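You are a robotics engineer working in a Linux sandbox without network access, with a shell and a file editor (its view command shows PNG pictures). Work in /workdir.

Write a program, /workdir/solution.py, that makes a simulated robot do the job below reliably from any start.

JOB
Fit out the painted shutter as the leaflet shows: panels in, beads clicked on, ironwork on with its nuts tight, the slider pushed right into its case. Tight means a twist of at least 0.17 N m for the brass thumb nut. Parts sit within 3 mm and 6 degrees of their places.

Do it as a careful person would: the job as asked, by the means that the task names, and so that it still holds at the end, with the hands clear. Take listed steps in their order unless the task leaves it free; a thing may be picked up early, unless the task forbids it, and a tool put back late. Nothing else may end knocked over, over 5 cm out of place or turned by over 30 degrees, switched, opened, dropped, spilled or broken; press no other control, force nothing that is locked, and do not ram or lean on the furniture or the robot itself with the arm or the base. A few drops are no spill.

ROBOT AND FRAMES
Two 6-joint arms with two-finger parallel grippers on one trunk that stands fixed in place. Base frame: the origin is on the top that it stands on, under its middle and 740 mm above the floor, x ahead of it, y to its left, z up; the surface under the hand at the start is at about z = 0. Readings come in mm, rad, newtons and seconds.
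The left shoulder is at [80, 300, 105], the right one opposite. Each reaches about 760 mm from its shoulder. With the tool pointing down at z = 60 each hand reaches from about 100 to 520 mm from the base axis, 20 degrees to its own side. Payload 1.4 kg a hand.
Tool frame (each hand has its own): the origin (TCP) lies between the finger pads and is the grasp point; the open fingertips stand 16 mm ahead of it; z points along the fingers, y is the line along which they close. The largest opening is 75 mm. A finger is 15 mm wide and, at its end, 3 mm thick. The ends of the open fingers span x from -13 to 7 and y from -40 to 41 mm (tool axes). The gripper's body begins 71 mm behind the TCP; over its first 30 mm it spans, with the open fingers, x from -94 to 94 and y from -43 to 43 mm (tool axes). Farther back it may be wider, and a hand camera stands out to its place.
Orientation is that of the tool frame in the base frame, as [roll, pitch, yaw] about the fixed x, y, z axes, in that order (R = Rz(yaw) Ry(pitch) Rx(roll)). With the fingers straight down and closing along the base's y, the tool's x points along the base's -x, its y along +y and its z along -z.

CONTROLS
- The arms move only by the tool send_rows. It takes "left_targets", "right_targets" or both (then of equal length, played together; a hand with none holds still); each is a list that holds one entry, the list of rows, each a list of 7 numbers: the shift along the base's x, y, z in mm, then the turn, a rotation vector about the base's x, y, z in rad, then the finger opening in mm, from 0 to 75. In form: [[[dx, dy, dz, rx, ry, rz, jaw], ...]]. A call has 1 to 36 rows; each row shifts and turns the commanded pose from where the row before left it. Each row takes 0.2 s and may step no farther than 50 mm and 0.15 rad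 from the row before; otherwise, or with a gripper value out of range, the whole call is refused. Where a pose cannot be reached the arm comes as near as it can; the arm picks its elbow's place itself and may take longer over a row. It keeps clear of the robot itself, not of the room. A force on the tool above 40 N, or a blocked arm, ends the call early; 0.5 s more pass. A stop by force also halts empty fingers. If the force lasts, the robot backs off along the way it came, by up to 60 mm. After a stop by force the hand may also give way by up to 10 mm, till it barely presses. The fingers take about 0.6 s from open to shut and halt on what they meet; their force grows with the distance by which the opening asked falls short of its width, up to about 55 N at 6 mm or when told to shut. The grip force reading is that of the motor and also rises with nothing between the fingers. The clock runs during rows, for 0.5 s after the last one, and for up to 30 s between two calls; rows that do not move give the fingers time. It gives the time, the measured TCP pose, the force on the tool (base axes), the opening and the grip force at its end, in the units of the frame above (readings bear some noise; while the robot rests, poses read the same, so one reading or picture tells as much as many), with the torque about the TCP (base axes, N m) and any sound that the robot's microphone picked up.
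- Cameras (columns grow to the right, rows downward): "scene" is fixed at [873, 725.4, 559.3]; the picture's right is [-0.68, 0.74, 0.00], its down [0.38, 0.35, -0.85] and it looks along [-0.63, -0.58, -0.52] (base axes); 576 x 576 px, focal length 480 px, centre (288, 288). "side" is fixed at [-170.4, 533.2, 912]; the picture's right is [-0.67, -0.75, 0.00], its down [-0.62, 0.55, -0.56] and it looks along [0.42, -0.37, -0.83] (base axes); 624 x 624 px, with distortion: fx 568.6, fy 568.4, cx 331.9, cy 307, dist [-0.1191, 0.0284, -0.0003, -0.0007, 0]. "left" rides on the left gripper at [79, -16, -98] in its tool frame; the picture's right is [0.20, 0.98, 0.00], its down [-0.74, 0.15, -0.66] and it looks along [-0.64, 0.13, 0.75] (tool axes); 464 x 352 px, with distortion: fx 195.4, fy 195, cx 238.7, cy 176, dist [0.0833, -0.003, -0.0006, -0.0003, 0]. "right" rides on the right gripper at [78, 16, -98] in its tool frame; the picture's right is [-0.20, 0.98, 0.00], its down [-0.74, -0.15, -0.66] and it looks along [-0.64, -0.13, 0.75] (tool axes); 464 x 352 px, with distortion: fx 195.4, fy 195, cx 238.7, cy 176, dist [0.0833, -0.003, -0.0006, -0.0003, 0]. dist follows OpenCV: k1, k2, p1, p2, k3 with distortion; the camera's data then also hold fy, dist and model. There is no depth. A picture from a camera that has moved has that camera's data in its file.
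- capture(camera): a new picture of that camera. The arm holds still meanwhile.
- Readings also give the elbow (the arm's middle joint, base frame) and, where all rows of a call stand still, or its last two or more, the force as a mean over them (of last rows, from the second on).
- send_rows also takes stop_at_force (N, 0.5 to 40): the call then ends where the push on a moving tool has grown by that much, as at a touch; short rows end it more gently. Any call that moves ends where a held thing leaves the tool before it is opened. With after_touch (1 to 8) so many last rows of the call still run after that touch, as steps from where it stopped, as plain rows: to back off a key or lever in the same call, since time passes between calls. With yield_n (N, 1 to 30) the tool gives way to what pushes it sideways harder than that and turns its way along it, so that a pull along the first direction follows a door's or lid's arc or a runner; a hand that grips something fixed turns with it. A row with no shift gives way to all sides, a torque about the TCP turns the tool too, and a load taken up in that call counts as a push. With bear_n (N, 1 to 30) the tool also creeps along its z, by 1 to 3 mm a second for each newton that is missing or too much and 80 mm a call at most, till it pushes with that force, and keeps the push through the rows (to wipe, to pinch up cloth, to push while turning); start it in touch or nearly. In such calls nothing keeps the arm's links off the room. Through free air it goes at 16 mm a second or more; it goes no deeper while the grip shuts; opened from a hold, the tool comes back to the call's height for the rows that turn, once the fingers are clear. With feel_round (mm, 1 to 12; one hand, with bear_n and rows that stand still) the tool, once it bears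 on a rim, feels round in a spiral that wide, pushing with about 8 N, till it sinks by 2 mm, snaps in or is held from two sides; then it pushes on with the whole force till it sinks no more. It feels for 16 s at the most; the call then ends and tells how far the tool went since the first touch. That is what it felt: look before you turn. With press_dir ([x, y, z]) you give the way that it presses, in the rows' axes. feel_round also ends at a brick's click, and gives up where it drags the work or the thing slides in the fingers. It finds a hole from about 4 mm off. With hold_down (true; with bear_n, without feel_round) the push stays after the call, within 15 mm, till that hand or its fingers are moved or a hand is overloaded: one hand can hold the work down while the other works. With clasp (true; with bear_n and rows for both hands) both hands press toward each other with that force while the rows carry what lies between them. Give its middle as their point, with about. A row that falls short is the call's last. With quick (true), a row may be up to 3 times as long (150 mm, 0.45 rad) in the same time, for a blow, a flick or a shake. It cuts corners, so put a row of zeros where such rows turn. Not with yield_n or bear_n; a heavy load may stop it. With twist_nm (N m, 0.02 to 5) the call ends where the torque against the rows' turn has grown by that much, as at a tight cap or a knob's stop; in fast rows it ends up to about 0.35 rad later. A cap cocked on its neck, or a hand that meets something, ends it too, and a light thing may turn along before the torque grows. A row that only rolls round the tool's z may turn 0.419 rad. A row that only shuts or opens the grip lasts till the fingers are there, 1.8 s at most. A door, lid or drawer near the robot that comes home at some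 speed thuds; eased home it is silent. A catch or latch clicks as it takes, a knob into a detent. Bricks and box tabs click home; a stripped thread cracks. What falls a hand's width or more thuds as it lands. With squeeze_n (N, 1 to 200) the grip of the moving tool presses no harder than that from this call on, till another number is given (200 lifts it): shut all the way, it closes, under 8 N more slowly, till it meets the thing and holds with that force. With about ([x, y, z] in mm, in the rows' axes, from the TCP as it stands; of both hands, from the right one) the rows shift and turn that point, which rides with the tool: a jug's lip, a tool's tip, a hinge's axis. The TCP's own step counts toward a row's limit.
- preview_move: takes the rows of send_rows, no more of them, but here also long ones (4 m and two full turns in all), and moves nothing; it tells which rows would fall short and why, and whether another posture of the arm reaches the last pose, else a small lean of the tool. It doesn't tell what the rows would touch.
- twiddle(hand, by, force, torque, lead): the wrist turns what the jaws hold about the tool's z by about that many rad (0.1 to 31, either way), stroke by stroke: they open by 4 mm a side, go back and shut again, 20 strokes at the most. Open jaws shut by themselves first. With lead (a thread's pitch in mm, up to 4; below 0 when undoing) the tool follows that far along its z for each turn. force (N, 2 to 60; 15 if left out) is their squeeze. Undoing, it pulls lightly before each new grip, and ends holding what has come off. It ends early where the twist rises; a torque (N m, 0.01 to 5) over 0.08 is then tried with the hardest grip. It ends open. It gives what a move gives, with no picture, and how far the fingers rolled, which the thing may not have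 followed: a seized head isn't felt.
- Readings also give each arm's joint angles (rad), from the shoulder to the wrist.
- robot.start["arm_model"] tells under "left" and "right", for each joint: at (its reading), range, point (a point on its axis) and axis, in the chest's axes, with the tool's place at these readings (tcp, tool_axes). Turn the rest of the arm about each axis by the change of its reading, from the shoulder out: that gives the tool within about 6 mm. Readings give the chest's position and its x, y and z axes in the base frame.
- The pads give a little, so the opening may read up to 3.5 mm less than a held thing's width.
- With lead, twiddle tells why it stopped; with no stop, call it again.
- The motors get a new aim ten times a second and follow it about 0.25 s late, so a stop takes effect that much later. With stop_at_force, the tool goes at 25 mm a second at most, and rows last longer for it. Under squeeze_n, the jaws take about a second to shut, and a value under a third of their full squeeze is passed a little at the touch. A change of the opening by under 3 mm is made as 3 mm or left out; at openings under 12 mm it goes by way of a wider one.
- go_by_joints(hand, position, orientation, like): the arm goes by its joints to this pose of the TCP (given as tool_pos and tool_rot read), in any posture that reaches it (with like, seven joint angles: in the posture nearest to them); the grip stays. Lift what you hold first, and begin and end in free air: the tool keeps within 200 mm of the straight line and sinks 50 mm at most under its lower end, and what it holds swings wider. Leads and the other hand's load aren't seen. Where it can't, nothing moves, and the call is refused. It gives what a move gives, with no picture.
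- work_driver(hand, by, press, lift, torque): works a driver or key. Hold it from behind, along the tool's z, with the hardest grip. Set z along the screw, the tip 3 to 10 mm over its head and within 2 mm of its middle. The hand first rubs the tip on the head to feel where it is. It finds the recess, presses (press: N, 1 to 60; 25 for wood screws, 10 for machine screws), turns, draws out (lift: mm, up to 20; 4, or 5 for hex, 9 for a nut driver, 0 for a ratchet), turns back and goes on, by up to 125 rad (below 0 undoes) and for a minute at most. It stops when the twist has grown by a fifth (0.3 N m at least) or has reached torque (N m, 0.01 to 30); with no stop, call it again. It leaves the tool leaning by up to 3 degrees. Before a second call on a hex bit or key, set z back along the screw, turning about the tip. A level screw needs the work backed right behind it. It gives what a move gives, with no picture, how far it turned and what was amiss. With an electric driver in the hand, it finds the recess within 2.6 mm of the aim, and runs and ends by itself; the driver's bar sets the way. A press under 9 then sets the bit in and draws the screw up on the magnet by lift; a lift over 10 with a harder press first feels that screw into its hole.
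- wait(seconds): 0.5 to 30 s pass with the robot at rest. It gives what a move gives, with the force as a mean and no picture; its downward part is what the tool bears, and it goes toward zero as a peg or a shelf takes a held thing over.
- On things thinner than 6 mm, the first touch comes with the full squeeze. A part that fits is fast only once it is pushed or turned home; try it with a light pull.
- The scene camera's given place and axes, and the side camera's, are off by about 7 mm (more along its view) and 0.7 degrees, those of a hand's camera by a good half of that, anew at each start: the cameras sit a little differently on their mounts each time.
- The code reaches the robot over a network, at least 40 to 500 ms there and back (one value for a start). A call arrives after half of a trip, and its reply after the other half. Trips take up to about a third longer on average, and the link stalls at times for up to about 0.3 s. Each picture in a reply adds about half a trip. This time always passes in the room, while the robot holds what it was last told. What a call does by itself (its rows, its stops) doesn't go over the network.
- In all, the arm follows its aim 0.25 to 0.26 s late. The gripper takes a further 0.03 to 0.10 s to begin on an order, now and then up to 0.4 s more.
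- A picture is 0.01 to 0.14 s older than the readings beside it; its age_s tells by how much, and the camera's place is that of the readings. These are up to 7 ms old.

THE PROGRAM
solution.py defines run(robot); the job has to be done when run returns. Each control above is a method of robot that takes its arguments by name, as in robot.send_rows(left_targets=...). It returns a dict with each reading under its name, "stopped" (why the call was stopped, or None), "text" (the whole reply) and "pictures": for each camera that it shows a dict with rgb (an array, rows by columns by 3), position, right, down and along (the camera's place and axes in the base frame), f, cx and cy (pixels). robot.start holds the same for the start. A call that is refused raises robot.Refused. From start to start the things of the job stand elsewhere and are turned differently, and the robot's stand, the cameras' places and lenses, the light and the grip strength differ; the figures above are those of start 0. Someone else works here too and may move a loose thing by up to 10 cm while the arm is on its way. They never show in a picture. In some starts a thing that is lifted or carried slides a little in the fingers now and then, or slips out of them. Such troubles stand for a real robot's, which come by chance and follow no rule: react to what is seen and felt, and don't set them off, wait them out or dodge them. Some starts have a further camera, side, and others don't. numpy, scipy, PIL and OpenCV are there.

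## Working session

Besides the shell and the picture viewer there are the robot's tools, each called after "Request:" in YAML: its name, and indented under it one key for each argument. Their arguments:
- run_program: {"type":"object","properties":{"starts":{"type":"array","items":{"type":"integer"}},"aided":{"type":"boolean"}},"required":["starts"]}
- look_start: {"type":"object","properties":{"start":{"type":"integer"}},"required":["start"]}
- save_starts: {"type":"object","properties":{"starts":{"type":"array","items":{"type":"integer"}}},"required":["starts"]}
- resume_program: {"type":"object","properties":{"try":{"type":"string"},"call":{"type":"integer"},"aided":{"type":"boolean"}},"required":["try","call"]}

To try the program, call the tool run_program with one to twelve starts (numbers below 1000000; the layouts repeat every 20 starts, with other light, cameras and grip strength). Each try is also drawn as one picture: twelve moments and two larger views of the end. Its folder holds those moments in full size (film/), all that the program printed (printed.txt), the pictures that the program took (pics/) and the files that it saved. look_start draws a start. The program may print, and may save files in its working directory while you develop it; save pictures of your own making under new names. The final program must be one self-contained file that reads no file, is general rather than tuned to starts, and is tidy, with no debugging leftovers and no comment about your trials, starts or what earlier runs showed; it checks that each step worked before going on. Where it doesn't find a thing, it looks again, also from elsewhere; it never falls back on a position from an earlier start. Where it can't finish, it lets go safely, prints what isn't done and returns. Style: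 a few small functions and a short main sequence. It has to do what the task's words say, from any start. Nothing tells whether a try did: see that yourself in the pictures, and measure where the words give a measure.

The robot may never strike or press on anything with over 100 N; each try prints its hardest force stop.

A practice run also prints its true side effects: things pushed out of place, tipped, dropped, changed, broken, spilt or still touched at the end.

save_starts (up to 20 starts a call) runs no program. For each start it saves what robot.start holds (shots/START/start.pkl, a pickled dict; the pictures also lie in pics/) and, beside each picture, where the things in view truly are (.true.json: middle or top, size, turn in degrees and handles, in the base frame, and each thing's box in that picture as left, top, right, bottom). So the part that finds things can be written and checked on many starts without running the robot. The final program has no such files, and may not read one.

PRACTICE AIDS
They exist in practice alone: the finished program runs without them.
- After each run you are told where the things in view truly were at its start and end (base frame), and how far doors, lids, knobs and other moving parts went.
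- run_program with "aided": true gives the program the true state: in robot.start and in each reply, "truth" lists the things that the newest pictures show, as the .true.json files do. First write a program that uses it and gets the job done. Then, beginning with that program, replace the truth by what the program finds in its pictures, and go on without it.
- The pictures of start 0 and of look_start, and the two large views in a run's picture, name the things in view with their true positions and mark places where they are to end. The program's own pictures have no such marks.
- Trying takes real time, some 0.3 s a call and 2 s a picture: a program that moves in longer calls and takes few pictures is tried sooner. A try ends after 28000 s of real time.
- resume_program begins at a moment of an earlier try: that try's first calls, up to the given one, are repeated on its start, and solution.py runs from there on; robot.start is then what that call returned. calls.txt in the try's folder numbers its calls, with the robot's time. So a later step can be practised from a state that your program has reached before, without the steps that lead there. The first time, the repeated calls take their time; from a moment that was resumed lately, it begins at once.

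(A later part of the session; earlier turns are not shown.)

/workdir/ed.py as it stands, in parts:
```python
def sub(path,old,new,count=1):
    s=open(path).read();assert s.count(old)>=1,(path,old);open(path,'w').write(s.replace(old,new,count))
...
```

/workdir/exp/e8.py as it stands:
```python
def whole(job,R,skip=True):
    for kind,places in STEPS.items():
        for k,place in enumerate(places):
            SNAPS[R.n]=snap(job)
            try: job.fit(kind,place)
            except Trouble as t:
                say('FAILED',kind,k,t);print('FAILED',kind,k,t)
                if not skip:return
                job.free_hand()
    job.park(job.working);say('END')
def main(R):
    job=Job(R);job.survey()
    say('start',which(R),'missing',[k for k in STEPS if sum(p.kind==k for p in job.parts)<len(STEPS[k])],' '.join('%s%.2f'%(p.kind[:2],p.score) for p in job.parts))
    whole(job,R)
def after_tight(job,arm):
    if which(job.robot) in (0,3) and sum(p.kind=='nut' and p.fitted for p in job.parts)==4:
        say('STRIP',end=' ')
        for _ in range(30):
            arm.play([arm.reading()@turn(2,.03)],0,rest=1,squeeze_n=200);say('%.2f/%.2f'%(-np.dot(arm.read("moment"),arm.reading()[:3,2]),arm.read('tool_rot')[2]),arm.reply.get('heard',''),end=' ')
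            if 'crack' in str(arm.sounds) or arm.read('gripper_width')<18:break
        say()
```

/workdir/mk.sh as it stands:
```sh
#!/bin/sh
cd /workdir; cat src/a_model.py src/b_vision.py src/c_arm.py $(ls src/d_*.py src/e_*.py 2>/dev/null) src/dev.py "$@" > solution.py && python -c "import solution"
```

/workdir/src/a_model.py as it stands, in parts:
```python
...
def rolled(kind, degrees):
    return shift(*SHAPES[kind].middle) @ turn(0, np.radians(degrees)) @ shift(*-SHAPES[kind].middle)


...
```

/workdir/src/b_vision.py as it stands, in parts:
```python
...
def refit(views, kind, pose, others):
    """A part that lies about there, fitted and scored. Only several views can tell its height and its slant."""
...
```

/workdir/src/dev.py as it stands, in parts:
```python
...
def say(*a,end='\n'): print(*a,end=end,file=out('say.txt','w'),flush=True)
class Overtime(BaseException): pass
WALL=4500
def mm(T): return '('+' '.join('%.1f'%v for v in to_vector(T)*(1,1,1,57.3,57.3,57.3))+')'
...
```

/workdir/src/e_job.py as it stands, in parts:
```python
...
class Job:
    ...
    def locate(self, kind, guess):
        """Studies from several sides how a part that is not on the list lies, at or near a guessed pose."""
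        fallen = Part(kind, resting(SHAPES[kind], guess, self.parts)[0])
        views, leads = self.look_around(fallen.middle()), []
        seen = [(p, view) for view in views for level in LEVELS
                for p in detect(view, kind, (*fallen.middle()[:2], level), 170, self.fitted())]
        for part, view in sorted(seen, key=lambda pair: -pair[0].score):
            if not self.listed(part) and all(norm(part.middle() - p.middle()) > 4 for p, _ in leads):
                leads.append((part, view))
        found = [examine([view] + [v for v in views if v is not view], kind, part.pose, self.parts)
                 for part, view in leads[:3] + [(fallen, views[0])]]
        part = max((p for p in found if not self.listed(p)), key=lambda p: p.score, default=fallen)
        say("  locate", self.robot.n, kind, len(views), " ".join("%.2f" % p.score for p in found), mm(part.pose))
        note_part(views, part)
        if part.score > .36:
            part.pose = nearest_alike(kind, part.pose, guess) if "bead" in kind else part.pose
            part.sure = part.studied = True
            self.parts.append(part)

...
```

```bash
cd /workdir && python - <<'E'
from ed import *
sub(J,'''        say("  locate", self.robot.n''','''        if .2 < part.score < .65:    # it may lean on something
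            part = max([part] + [refit(views, kind, part.pose @ rolled(kind, roll), self.parts) for roll in range(30, 360, 30)],
                       key=lambda p: p.score - .04 * (p is not part))
        say("  locate", "%.2f" % part.score, self.robot.n''')
E
cat > src/e_run.py <<'E'
E
rm src/e_run.py; sed -i 's/^WALL=4500/WALL=7000/' src/dev.py; ./mk.sh exp/e8.py && timeout 280 python -u mock.py 11 4 > tmp/m11.txt 2>&1; grep -h -E "FAILED|mock drop|locate" tmp/m11.txt | cut -c1-120 | head -24; free -m
```

```text
   mock drop long bead 0 [  -4.5 -276.4   61.3]
  locate 0.85 121 long bead 3 0.85 0.29 0.85 (-4.3 -276.4 9.0 -0.4 -0.1 89.9)
   mock drop short bead 0 [79.6 53.4 76.9]
  locate 0.68 215 short bead 3 0.68 0.68 0.68 0.19 (78.0 53.0 44.3 15.4 8.6 149.8)
   mock drop short bead 180 [ 9.7 42.9 77. ]
  locate 0.75 256 short bead 3 0.75 0.73 0.40 0.74 (10.8 43.0 42.6 0.1 -9.6 9.5)
   mock drop short bead 180 [  0.5 -24.8  39.6]
   mock drop short bead -90 [ 43.6 254.4  77. ]
  locate 0.84 297 short bead 3 0.84 0.05 0.02 0.84 (42.1 261.0 18.2 89.5 10.3 10.2)
   mock drop short bead 0 [ 4.1 58.7 77.5]
  locate 0.53 329 short bead 3 0.53 0.47 0.46 0.11 (0.6 64.8 58.7 117.4 15.8 22.5)
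  locate 0.52 346 short bead 3 0.52 0.50 0.47 0.41 (0.7 64.7 58.7 118.0 16.3 21.9)
  locate 0.51 363 short bead 3 0.51 0.51 0.36 0.41 (0.6 64.7 58.7 118.1 16.3 22.1)
  locate 0.50 380 short bead 3 0.50 0.49 0.24 0.41 (0.6 64.7 58.8 118.8 16.6 21.7)
  locate 0.51 397 short bead 3 0.51 0.51 0.29 0.41 (0.7 64.9 58.7 117.9 16.3 22.3)
  locate 0.49 414 short bead 3 0.49 0.42 0.20 0.41 (0.7 64.7 58.6 117.1 15.9 22.2)
  locate 0.51 431 short bead 3 0.51 0.50 0.21 0.38 (0.7 64.8 58.7 117.0 15.3 22.6)
  locate 0.49 448 short bead 3 0.49 0.43 0.22 0.40 (0.6 64.7 58.6 117.0 15.7 22.5)
  locate 0.51 465 short bead 3 0.51 0.50 0.20 0.38 (0.8 64.8 58.7 116.9 15.4 22.7)
               total        used        free      shared  buff/cache   available
Mem:            3984         343        3536          13         324        3641
Swap:              0           0           0
```

```bash
cd /workdir && ls && wc -l src/*.py exp/e8.py solution.py && cat mk.sh && cat exp/e8.py && cat src/dev.py
```

```text
ba.py
cal.py
cl.py
col.py
ed.py
exp
fing.pkl
fing.py
geo.py
kin0.py
lay.py
lg.py
link2log.py
mk.sh
mock.py
off.py
ortho.py
pics
replay.py
rp.py
runs
shots
solution.py
src
st.py
start0
sy.sh
t1.py
t10.py
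t11.py
t12.py
t13.py
t14.py
t15.py
t16.py
t17.py
t18.py
t19.py
t2.py
t20.py
t21.py
t22.py
t23.py
t24.py
t3.py
t4.py
t5.py
t6.py
t7.py
t8.py
t9.py
tmp
v
vw.py
   266 src/a_model.py
   359 src/b_vision.py
   289 src/c_arm.py
   195 src/d_plan.py
    73 src/dev.py
   438 src/e_job.py
    92 src/vis0.py
    21 exp/e8.py
  1641 solution.py
  3374 total
#!/bin/sh
cd /workdir; cat src/a_model.py src/b_vision.py src/c_arm.py $(ls src/d_*.py src/e_*.py 2>/dev/null) src/dev.py "$@" > solution.py && python -c "import solution"
def whole(job,R,skip=True):
    for kind,places in STEPS.items():
        for k,place in enumerate(places):
            SNAPS[R.n]=snap(job)
            try: job.fit(kind,place)
            except Trouble as t:
                say('FAILED',kind,k,t);print('FAILED',kind,k,t)
                if not skip:return
                job.free_hand()
    job.park(job.working);say('END')
def main(R):
    job=Job(R);job.survey()
    say('start',which(R),'missing',[k for k in STEPS if sum(p.kind==k for p in job.parts)<len(STEPS[k])],' '.join('%s%.2f'%(p.kind[:2],p.score) for p in job.parts))
    whole(job,R)
def after_tight(job,arm):
    if which(job.robot) in (0,3) and sum(p.kind=='nut' and p.fitted for p in job.parts)==4:
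        say('STRIP',end=' ')
        for _ in range(30):
            arm.play([arm.reading()@turn(2,.03)],0,rest=1,squeeze_n=200);say('%.2f/%.2f'%(-np.dot(arm.read("moment"),arm.reading()[:3,2]),arm.read('tool_rot')[2]),arm.reply.get('heard',''),end=' ')
            if 'crack' in str(arm.sounds) or arm.read('gripper_width')<18:break
        say()


# ======== DEV
import pickle, time, re, os, traceback
np.set_printoptions(precision=1,suppress=True,linewidth=200)
FILES={}
def out(name,mode='wb'):
    if name not in FILES: FILES[name]=open(name,mode)
    return FILES[name]
def keep(name,item): pickle.dump(item,out(name));out(name).flush()
def say(*a,end='\n'): print(*a,end=end,file=out('say.txt','w'),flush=True)
class Overtime(BaseException): pass
WALL=7000
def mm(T): return '('+' '.join('%.1f'%v for v in to_vector(T)*(1,1,1,57.3,57.3,57.3))+')'
def brief(arm):
    t=[l for l in arm.reply['text'].split('\n') if not re.match(r'(left|right)[_ ](tool|force|moment|grip|joint|elbow|mean)|chest|time_s|truth',l)]
    t=re.sub(r'; the commanded pose[^/]*| \((left|right) hand\)|the (left|right) tool |stopped in ','',' / '.join(t)).replace('the force on the tool changed by as much as was asked','FORCE')
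    return 'F%s w%.1f %s'%(np.array(arm.read('force')),arm.read('gripper_width'),t[:200])
def light(r): return {**r,'pictures':{c:None for c in r.get('pictures',{})}}
class Rec:
    def __init__(s,robot):
        s.r=robot; s.Refused=robot.Refused; s.start=robot.start; s.truth=robot.start.get('truth'); s.n=0; s.t0=time.time(); s.waited=s.sim=s.previews=0
        keep('log.stream',('start',{},light(robot.start)))
    def __getattr__(s,n):
        if n.startswith('__'): raise AttributeError(n)
        def f(**k):
            t=time.time()
            if t-s.t0>WALL: raise Overtime
            r=getattr(s.r,n)(**k)
            if n=='preview_move': s.previews+=1;return r
            r['wall']=time.time()-t; r['cpu']=time.process_time(); s.waited+=r['wall']; s.sim=r.get('time_s',s.sim)
            keep('log.stream',(n,k,light(r))); s.truth=r.get('truth',s.truth); s.n+=1
            return r
        return f
def snap(job):
    d=dict(parts=[(p.kind,p.pose,p.score,p.fitted) for p in job.parts],working=job.working and job.working.name,
      arms=[{k:v for k,v in vars(a).items() if k not in('robot','held','grasp','sounds','previewed')} for a in job.arms])
    for a in d['arms']: a['reply']={k:v for k,v in a['reply'].items() if k!='pictures'}
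    return pickle.loads(pickle.dumps(d))
def restore(job,d):
    job.parts=[]
    for k,pose,sc,f in d['parts']:
        p=Part(k,pose,sc);p.fitted=f;p.sure=True;job.parts.append(p)
    for a,v in zip(job.arms,d['arms']):
        vars(a).update(v)
        if a.name==d['working']:job.working=a
SNAPS={};LOOKS=[]
_learn=Arm.learn
def learn(arm,view,parts,**k):
    a=_learn(arm,view,parts,**k);view.look=dict(n=view.n,arm=arm.name,pose=view.pose.copy(),mount=arm.mount,gains=arm.gains,width=view.width,agreement=a,held=False,
        part=None,parts=[(q.kind,q.pose.copy(),q.fitted) for q in parts]);LOOKS.append(view.look)
    return a
Arm.learn=learn
def note_held(view,arm,parts):
    view.look.update(held=True,part=(arm.held.kind,arm.held.pose.copy(),arm.held.score),before=arm.taken.copy(),parts=[(q.kind,q.pose.copy(),q.fitted) for q in parts])
def note_part(views,p):
    for v in views:v.look.update(part=(p.kind,p.pose.copy(),p.score),parts=[q for q in v.look['parts'] if q[2] or q[0]!=p.kind or norm((q[1]-p.pose)[:3,3])>25])
def after_tight(job,arm):pass
TABLE={0: [873.0, 725.0, 559.0], 1: [1027.0, 992.0, 647.0], 2: [854.0, 797.0, 456.0], 3: [-318.0, 815.0, 563.0], 4: [-587.0, 935.0, 531.0], 5: [3.0, 67.0, 1156.0], 6: [961.0, 1674.0, 510.0], 7: [210.0, 1009.0, 592.0], 8: [-634.0, 1102.0, 386.0], 9: [-28.0, 1021.0, 346.0], 10: [-471.0, 1146.0, 544.0], 11: [-560.0, 1190.0, 486.0], 12: [-376.0, 1110.0, 614.0], 13: [933.0, 1055.0, 650.0], 14: [-586.0, 1020.0, 522.0], 15: [-360.0, 915.0, 499.0], 16: [7.0, -493.0, 1036.0], 17: [-269.0, 966.0, 570.0], 18: [217.0, 1426.0, 553.0], 19: [17.0, -571.0, 898.0]}
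def which(R): return min(TABLE,key=lambda s:norm(np.subtract(R.start["pictures"]["scene"]["position"],TABLE[s])))
_capture=Arm.capture
def capture(arm):
    v=_capture(arm);v.n=getattr(arm.robot,'n',0);return v
Arm.capture=capture
def run(robot):
    R=Rec(robot);t=time.process_time()
    try: main(R)
    except Overtime: say('OVERTIME');print('OVERTIME')
    except Exception: say(traceback.format_exc());print('CRASH')
    finally:
        import resource
        say('calls',R.n,'previews',R.previews,'cpu %.0f'%(time.process_time()-t),'waited %.0f'%R.waited,'wall %.0f'%(time.time()-R.t0),'sim',R.sim,'MB',resource.getrusage(0).ru_maxrss//1024)
        pickle.dump(SNAPS,open('snaps.pkl','wb'));pickle.dump(LOOKS,open('looks.pkl','wb'))
```

```bash
cd /workdir && cat src/e_job.py
```

```text
# ---------------------------------------------------------------- the job

# What the left hand looks at to see its side of the bench; mirrored for the right.
SIGHTS = [(120, 440), (150, 220), (40, 60), (-90, 0), (-150, 200), (-20, 320), (-130, 460)]
LEVELS = (BOARD, TOP + 8)    # about where loose parts lie: beside the shutter or on it
# Where a part that has caught is tried next: mm along the tool's x and y, and degrees about its z.
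PECKS = [(0, 0, 0), (0, 0, 0), (1.7, 0, 0), (-1.7, 0, 0), (0, 1.3, .4), (0, -1.3, -.4)]
# Degrees by which a part that is held by a round piece may turn about the tool's axes.
WOBBLE = {"handle": (3, 1.2, .3), "slider": (.7, 1.2, 2.5)}
TIGHT = .23      # N m, with a margin for the wrist's friction


def track(view, arm, parts):
    """Finds the held part in the hand: near where it was taken, unless it has clearly slid."""
    tool, (roll, pitch, yaw) = view.pose @ inv(arm.mount), WOBBLE.get(arm.held.kind, (.7, 1.2, .7))

    def fitted(slide, doubt, reaches):
        guess = Part(arm.held.kind, tool @ slide @ arm.taken)
        return fit_part([view], guess, parts, doubt, reaches, tool @ shift(0, 0, 9))

    best = fitted(np.eye(4), spread((1.2, .3, .4), (roll, pitch, yaw)), (5, 3, 2, 2))
    slid = max((fitted(shift(x, 0, z) @ turn(1, a), spread((4, .3, 3), (roll, 6, yaw)), (10, 7, 5, 3, 2, 2))
                for x, z, a in ((0, 0, 0), (0, 5, 0), (8, 0, 0), (-8, 0, 0), (0, 2, .2), (0, 2, -.2))), key=lambda p: p.score)
    say("    track %.2f" % best.score, mm(inv(tool) @ best.pose @ inv(arm.taken)), "%.2f" % slid.score, mm(inv(tool) @ slid.pose @ inv(arm.taken)))
    if slid.score > best.score + .15:
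        say("  SLID", mm(inv(tool) @ slid.pose @ inv(arm.taken)), "%.2f %.2f" % (best.score, slid.score))
        best, arm.taken = slid, inv(tool) @ slid.pose
    arm.held.pose, arm.held.score = inv(tool) @ best.pose, best.score


def twist(arm):
    return -np.dot(arm.read("moment"), arm.reading()[:3, 2])


def twist_withstood(arm):
    """Grips the nut and twists it harder and harder; tells whether the wrist's torque shows that it is tight."""
    arm.play([], 0, rest=1, squeeze_n=200)
    origin, torques = arm.reading(), []
    while len(torques) < 16 and arm.read("gripper_width") > 18:
        arm.play([origin @ turn(2, .03)], rest=1, origin=origin)
        torques.append(twist(arm))
        say("%.2f" % torques[-1], end=" ")
        if len(torques) > 2 and np.mean(torques[-2:]) > TIGHT + .04:
            return True
    return len(torques) == 16 and np.mean(torques[-4:]) > TIGHT


class Job:
    def __init__(self, robot):
        self.robot, self.parts, self.sounds = robot, [], set()
        self.arms = [Arm(robot, name, self.sounds) for name in ("left", "right")]
        self.working = self.arms[1]

    def loose(self, kind):
        return [p for p in self.parts if p.kind == kind and not p.fitted]

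    def fitted(self):
        return [p for p in self.parts if p.fitted]

    def others(self, part):
        return [p for p in self.parts if p is not part]

    def listed(self, part):
        return any(p.kind == part.kind and p.overlaps(part) for p in self.parts)

    # ------------------------------------------------------------ getting about

    def swing(self, arm, goal, jaw=None):
        """Goes to a pose by the lowest route that keeps clear of things."""
        ends, opening = (arm.reading(), arm.aim(goal)), max(arm.read("gripper_width"), jaw or 0)

        def gap(reading):
            return clearance(arm, arm.true(reading), opening, self.parts, arm.held)

        enough, ways = min(14, gap(ends[0]) - 1, gap(ends[1]) - 1), []
        for route in routes(*ends):
            ways.append((min(gap(between(A, B, t)) for A, B in zip([ends[0]] + route, route) for t in (.5, 1)), route))
            if ways[-1][0] >= enough:
                break
        stopped = arm.play(max(ways, key=lambda way: way[0])[1], jaw)
        if stopped:
            raise Trouble(stopped)
        arm.settle(goal, 4, 2)

    def park(self, arm):
        self.swing(arm, arm.stand @ spot(0, 0, 0, 35 * arm.side) @ shift(210, 0, 150) @ turn(1, -.1) @ DOWN)

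    def travel(self, arm, goal, jaw=None):
        if self.working is not arm:
            self.park(self.working)
        self.working = arm
        self.swing(arm, arm.leaned(goal), jaw)

    def rise(self, arm, height):
        arm.settle(arm.leaned(shift(0, 0, height) @ arm.tool()), 4, 3)

    # ------------------------------------------------------------ looking

    def look(self, arm):
        """Takes a picture, and refines the arm's model and the held part's pose by it."""
        view = arm.capture()
        arm.mask_hand(view)
        arm.learn(view, self.parts + ([Part(arm.held.kind, arm.tool() @ arm.held.pose)] if arm.held else []))
        if arm.held:
            track(view, arm, self.parts)
            note_held(view, arm, self.parts)
        return view

    def stations(self, arm, roll=0):
        """Tool poses from which this hand sees its side of the bench."""
        for x, y in SIGHTS:
            x, y, _ = carry(inv(arm.stand), (x, y * arm.side, 0))
            radius = np.clip(np.hypot(x, y) - 70, 165, 430)
            tilt = np.clip((np.hypot(x, y) - radius - 25) / 250, -.2, .35)
            yield arm.stand @ turn(2, np.arctan2(y, x)) @ spot(radius, 0, 175, roll) @ turn(1, -tilt) @ DOWN

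    def look_around(self, point):
        """Views of a spot from three sides, by the nearer hand."""
        arm = min(self.arms, key=lambda a: abs(norm(a.stand[:2, 3] - point[:2]) - 250))
        radial, views = np.degrees(np.arctan2(*(point - arm.stand[:3, 3])[1::-1])), []
        for roll in (70, 0, -70):
            poses = [spot(*point[:2], height, radial + share * roll) @ shift(out, 0, 0) @ turn(1, -tilt) @ DOWN
                     for share in (1, .5) for height in (105, 140)
                     for out, tilt in ((-45, .25), (-10, 0), (40, -.2), (-120, .45), (-200, .6))]
            pose = next((p for p in poses if slack(arm.angles(p)) > .05 and clearance(arm, p, 75, self.parts) > 20), None)
            if pose is not None:
                self.travel(arm, pose, 75)
                views.append(self.look(arm))
        return views or [self.look(arm)]

    def scan(self, view, kinds, level=BOARD):
        """Takes the loose parts in view into the list; of those that overlap or are too many, the better seen stay."""
        kept = self.fitted()
        middle = np.r_[view.pose[:2, 3] + 180 * view.pose[:2, 2], level]
        found = [p for kind in kinds for p in detect(view, kind, middle, 270, kept) if p.whole and p.score > .5]
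        for part in found:
            part.sure = part.score > .62 and part.pose[2, 2] > .998
            if "bead" in part.kind:
                part.pose = nearest_alike(part.kind, part.pose, spot(0, 0, 0, heading(part.pose)))
        for part in sorted(found + [p for p in self.parts if not p.fitted], key=lambda p: -p.score - p.shape.radius / 400):
            if sum(p.kind == part.kind for p in kept) < len(STEPS[part.kind]) and not any(part.overlaps(p) for p in kept):
                kept.append(part)
        self.parts = kept

    def locate(self, kind, guess):
        """Studies from several sides how a part that is not on the list lies, at or near a guessed pose."""
        fallen = Part(kind, resting(SHAPES[kind], guess, self.parts)[0])
        views, leads = self.look_around(fallen.middle()), []
        seen = [(p, view) for view in views for level in LEVELS
                for p in detect(view, kind, (*fallen.middle()[:2], level), 170, self.fitted())]
        for part, view in sorted(seen, key=lambda pair: -pair[0].score):
            if not self.listed(part) and all(norm(part.middle() - p.middle()) > 4 for p, _ in leads):
                leads.append((part, view))
        found = [examine([view] + [v for v in views if v is not view], kind, part.pose, self.parts)
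                 for part, view in leads[:3] + [(fallen, views[0])]]
        part = max((p for p in found if not self.listed(p)), key=lambda p: p.score, default=fallen)
        if .2 < part.score < .65:    # it may lean on something
            part = max([part] + [refit(views, kind, part.pose @ rolled(kind, roll), self.parts) for roll in range(30, 360, 30)],
                       key=lambda p: p.score - .04 * (p is not part))
        say("  locate", "%.2f" % part.score, self.robot.n, kind, len(views), " ".join("%.2f" % p.score for p in found), mm(part.pose))
        note_part(views, part)
        if part.score > .36:
            part.pose = nearest_alike(kind, part.pose, guess) if "bead" in kind else part.pose
            part.sure = part.studied = True
            self.parts.append(part)

    def search(self, kind):
        """Looks over the whole bench, in more and more ways, till a loose part of this kind is found."""
        for roll, arm in itertools.product((65, -65, 0), sorted(self.arms, key=lambda a: a is not self.working)):
            for pose in self.stations(arm, roll):
                self.travel(arm, pose, 75)
                view = self.look(arm)
                for level in LEVELS:
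                    self.scan(view, [kind], level)
                if self.loose(kind):
                    say("  search", self.robot.n, kind, roll, "%.2f" % self.loose(kind)[0].score, mm(self.loose(kind)[0].pose))
                    return

    def survey(self):
        """Finds the shutter, calibrates each arm on it and lists the loose parts."""
        pictures = self.robot.start["pictures"]
        shutter = shutter_match([View(pictures[c]) for c in ("scene", "side") if c in pictures], (350, 0), 600, range(-12, 13, 3))
        for arm in self.arms:
            arm.stand = inv(shutter) @ arm.foot
        for arm in self.arms:
            for roll in (0, 20, -20):
                views = []
                for pose in list(self.stations(arm, roll)):
                    self.travel(arm, pose, 75)
                    views.append(arm.capture())
                if arm.calibrate(views, (2, 3, 1, 4, 5, 0, 6)):
                    break
            else:
                raise Trouble(f"the {arm.name} camera cannot make out the shutter")
            for view in views:
                self.scan(view, STEPS)

    # ------------------------------------------------------------ handling

    def confirm(self, arm, part, grip, thorough):
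        """Looks at a loose part from near, and makes sure that it still lies about as expected."""
        view, others, doubtful = self.look(arm), self.others(part), thorough and not part.studied
        seen, rivals = refit([view], part.kind, part.pose, others), []
        if doubtful or thorough and seen.score < .4:
            rivals = [examine([view], part.kind, seen.pose, others)]
            rivals += detect(view, part.kind, part.pose[:3, 3], 140, self.fitted())
        for rival in rivals:
            rival.pose = nearest_alike(part.kind, rival.pose, part.pose)
            off = to_vector(inv(part.pose) @ rival.pose)
            if rival.score > max(.55, seen.score + .2) and norm(off[:3]) < 23 and norm(off[3:]) < .2:
                seen = rival
        other_way = max([p.score for p in rivals if doubtful and p.overlaps(seen) and apart(p.pose, seen.pose) > 12], default=0)
        say("  confirm %d %.2f" % (self.robot.n, seen.score), mm(inv(part.pose) @ seen.pose), "%.2f" % other_way)
        note_part([view], seen)
        if seen.score < max(other_way, .4 if doubtful else .28) or apart(seen.pose, part.pose) > (25 if thorough else 12):
            arm.give_up(part.pose @ grip.pose, "it lies otherwise than it seemed")
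        part.pose = seen.pose

    def pick(self, arm, part, grip):
        """Looks at a part twice on the way down and grips it, anew if the hand is drawn aside by that."""
        self.travel(arm, shift(0, 0, 45) @ part.pose @ grip.pose @ shift(0, 0, -10), 75)
        part.sure = False
        self.confirm(arm, part, grip, True)
        part.studied = False
        arm.move(arm.leaned(shift(0, 0, 12) @ part.pose @ grip.pose @ shift(0, 0, -10)), jaw=grip.opening, rest=1)
        self.confirm(arm, part, grip, False)
        goal = part.pose @ grip.pose
        arm.settle(goal @ shift(0, 0, -17), 1.2, 3)
        for last in (False, True):
            arm.settle(goal, 1.2, 5)
            before = arm.tool()
            say("  at grip", mm(inv(goal) @ before), end="")
            if apart(before, goal) > 6:
                arm.give_up(goal, "the hand does not get to it")
            held = abs(arm.grip(0) - grip.width + .5) < 3.2
            say(" width", arm.read("gripper_width"), mm(inv(goal) @ arm.tool()))
            if held and (last or norm((inv(before) @ arm.tool())[[0, 2], 3]) < 1.1):
                break
            arm.grip(grip.opening)
            if not held:
                arm.give_up(goal, "the grip failed")
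        self.parts.remove(part)
        part.pose = arm.taken = from_vector(to_vector(inv(arm.tool()) @ goal) * (1, 0, 1, 0, 1, 0)) @ inv(grip.pose)
        arm.held, arm.grasp = part, grip

    def release(self, arm):
        """Opens the fingers and draws them clear."""
        part, arm.held = arm.held, None
        part.pose = arm.tool() @ part.pose
        self.parts.append(part)
        sideways = arm.tool()[2, 2] > -.4
        arm.grip(arm.grasp.opening + 12 * sideways)
        arm.settle(arm.leaned(arm.tool() @ shift(0, 0, -45 if sideways else -20)), 4, 2)
        self.rise(arm, 30)
        arm.grip(75)
        return part

    def set_down(self, arm, pose):
        """Lifts the held part, carries it to a free spot and lets it go there."""
        self.rise(arm, 30)
        self.travel(arm, shift(0, 0, 25) @ pose @ inv(arm.held.pose))
        self.look(arm)
        goal = pose @ inv(arm.held.pose)
        arm.settle(shift(0, 0, 7) @ goal, 2, 3)
        arm.move(shift(0, 0, -3) @ goal, stop_at_force=10)
        say("  set down", self.robot.n, mm(inv(pose) @ arm.tool() @ arm.held.pose), brief(arm))
        if apart(arm.tool(), goal) > 9:
            arm.give_up(goal, "it cannot be set down there")
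        part = self.release(arm)
        part.sure = pose[2, 2] > .999
        floor = carry(pose, part.shape.corners)[:, 2].min() - part.shape.corners[:, 2].min()
        lying = laid(part.kind, stance(part.kind, pose))
        part.pose = spot(*part.middle()[:2], floor, heading(part.pose)) @ shift(*-part.shape.middle[:2], 0) @ lying

    def insert(self, arm, place, peck):
        """Lines the held part up with its place and pushes it in, feeling for the way where it catches."""
        kind = arm.held.kind
        out, first, last = ENTRIES[kind]

        def tool_at(distance):
            return shift(*distance * out) @ place @ inv(arm.held.pose) @ spot(*peck[:2], 0, peck[2])

        def left():
            say("  in?", self.robot.n, mm(inv(place) @ arm.tool() @ arm.held.pose), brief(arm))
            return way_to_go(kind, arm.tool() @ arm.held.pose, place) - last

        if not entered(kind, arm.tool() @ arm.held.pose, place):
            for distance, within in ((first + 12, 2), (first + 5, .8), (first + 2, .7)):
                self.look(arm)
                arm.settle(arm.leaned(tool_at(distance)), within, 4)
            say("  hover", self.robot.n, mm(inv(place) @ arm.tool() @ arm.held.pose))
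            self.sounds.clear()
            arm.move(tool_at(first - 2), stop_at_force=12)
        elif left() < 2.9:
            return True
        for feel in (0,) if kind == "handle" else (0, 3):
            if feel:
                arm.press(-out, 12, feel_round=feel)
                if abs(left()) < 3:
                    return True
            arm.move(tool_at(last - 3), stop_at_force=14)
            arm.press(-out, 10)
            if abs(left()) < 3:
                return True
        return False

    def drive_home(self, arm):
        """Clicks a bead on or pushes the slider to its stop, and then eases the push."""
        def clicked():
            return any("snap" in sound for sound in self.sounds)

        kind = arm.held.kind
        for newtons in [18] if kind == "slider" else (18, 26, 30) if "bead" in kind else []:
            if kind == "slider" or not clicked():
                arm.press(-ENTRIES[kind][0], newtons)
                say("  pressed", newtons, (arm.tool() @ arm.held.pose)[:3, 3], brief(arm))
        arm.press(-ENTRIES[kind][0], 1)
        return "bead" not in kind or clicked()

    def tighten(self, arm, place):
        """Runs the nut down, stroke by stroke, till it withstands a measured twist."""
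        run = [arm.aim(tool) for tool in stroke(arm, place, self.parts)]
        if not run:
            return False

        def nearest():
            return int(np.argmin([apart(arm.reading(), reading) for reading in run]))

        nut, arm.held, tight, empty = arm.held, None, False, 0
        say("  stroke", len(run), nearest(), end=" ")
        for k in range(750 // len(run)):
            ahead = [arm.reading()] + run[nearest()::3]
            stopped = arm.play(ahead, 0, squeeze_n=45, twist_nm=.1, quick=True)
            empty = 0 if arm.read("gripper_width") > 18 else empty + 1
            down, origin = stopped or empty or twist(arm) > .15, arm.reading() if stopped else ahead[-1]
            if down:
                say("\n  stop", k, "%.2f" % twist(arm), mm(inv(run[nearest()]) @ arm.reading()), brief(arm)[:90], end=" ")
            arm.play([origin] + run[nearest()::-3] + run[:1], 36, origin=origin, quick=True)
            if down:
                arm.settle(arm.true(run[0]), 1, 3)
                tight = twist_withstood(arm)
            if tight or empty == 3:
                break
        say("strokes", k, tight, self.sounds)
        after_tight(self, arm)
        arm.play([], 36, rest=1, squeeze_n=200)
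        arm.held = nut
        return tight

    def sits(self, part, place, views):
        part.pose = place
        fit_part(views, part, self.others(part), spread((1.2, 1.2, .4), (.4, .4, 1.2)))
        say("  result %d %.2f %.2f" % (self.robot.n, part.score, inside_score(views, part)), mm(inv(place) @ part.pose))
        note_part(views, part)
        return part.score * inside_score(views, part) > .33 and apart(part.pose, place) < 3

    def put(self, arm, place):
        """Puts the held part in its place, makes it fast there and checks how it sits."""
        kind = arm.held.kind
        out, first, _ = ENTRIES[kind]
        if not entered(kind, arm.tool() @ arm.held.pose, place):
            self.rise(arm, 30)
            self.travel(arm, shift(*(first + 20) * out + 20 * (UP - out * out[2])) @ place @ inv(arm.held.pose))
        for peck in PECKS[:3] if "bead" in kind else PECKS:
            if self.insert(arm, place, peck) and self.drive_home(arm):
                fast = kind != "nut" or self.tighten(arm, place)
                part = self.release(arm)
                part.fitted = fast and (self.sits(part, place, [self.look(arm)])
                                        or self.sits(part, place, self.look_around(place[:3, 3])))
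                if not part.fitted:
                    raise Trouble("it does not sit fast in its place")
                return
            arm.settle(shift(*(first + 8) * out) @ place @ inv(arm.held.pose), 3, 2)
        goal = place @ inv(arm.held.pose)
        if "bead" in kind:    # then its groove is taken to face up
            arm.held.pose = arm.taken = arm.taken @ rolled(kind, 180)
        arm.give_up(goal, "it does not go in")

    def free_hand(self):
        """After a mishap: sets down what the hand still holds, or finds what it has lost."""
        arm = self.working
        if arm.held:
            kind, back = arm.held.kind, inv(arm.held.pose)
            roll = stance(kind, DOWN @ arm.held.pose)
            poses = [s @ laid(kind, roll) for s in free_spots(self.arms, kind, roll, self.parts)]
            spots = [(norm((p @ back - arm.tool())[:2, 3]) / 100 + float(reach_cost(arm, p @ back)), (p,)) for p in poses]
            _, choice = cheapest(spots, lambda pose: room_cost(arm, pose @ back, arm.grasp, self.parts))
            if choice:
                self.set_down(arm, *choice)
            else:
                arm.move(shift(0, 0, -150) @ arm.tool(), stop_at_force=10)
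                self.release(arm)
        else:
            self.rise(arm, 30)
        if arm.lost:
            self.locate(*arm.lost)
            arm.lost = None

    def next_part(self, kind, place):
        """The loose part of this kind that is nearest to a place, once it is known how it lies."""
        for _ in range(6):
            if not self.loose(kind):
                self.search(kind)
            part = min(self.loose(kind), key=lambda p: norm((p.pose - place)[:2, 3]), default=None)
            if part is None:
                break
            if part.sure:
                return part
            self.parts.remove(part)
            self.locate(kind, part.pose)

    def fit(self, kind, place):
        """Brings a part of this kind to its place, by way of other spots where one grip won't do."""
        mishap = None
        self.sounds.clear()
        for _ in range(24):
            try:
                if mishap:
                    self.free_hand()
                mishap, part = None, self.next_part(kind, place)
                if part is None:
                    break
                cost, move = plan(self.arms, part, place, self.parts)
                if move is None:
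                    part.sure = False
                    raise Trouble("it is out of reach")
                arm, grip, pose = move
                say(kind, self.robot.n, arm.name, "tilt %.0f" % np.degrees(np.arccos(-(part.pose @ grip.pose)[2, 2].clip(-1, 1))), "cost %.1f" % cost, mm(part.pose), "->", mm(pose))
                self.pick(arm, part, grip)
                if norm((pose - place)[:3, 3]) < 1:
                    return self.put(arm, pose)
                self.set_down(arm, pose)
            except Trouble as trouble:
                mishap = trouble
                say("  TROUBLE", self.robot.n, trouble, brief(self.working))
        raise Trouble(mishap or "it was not found")
```

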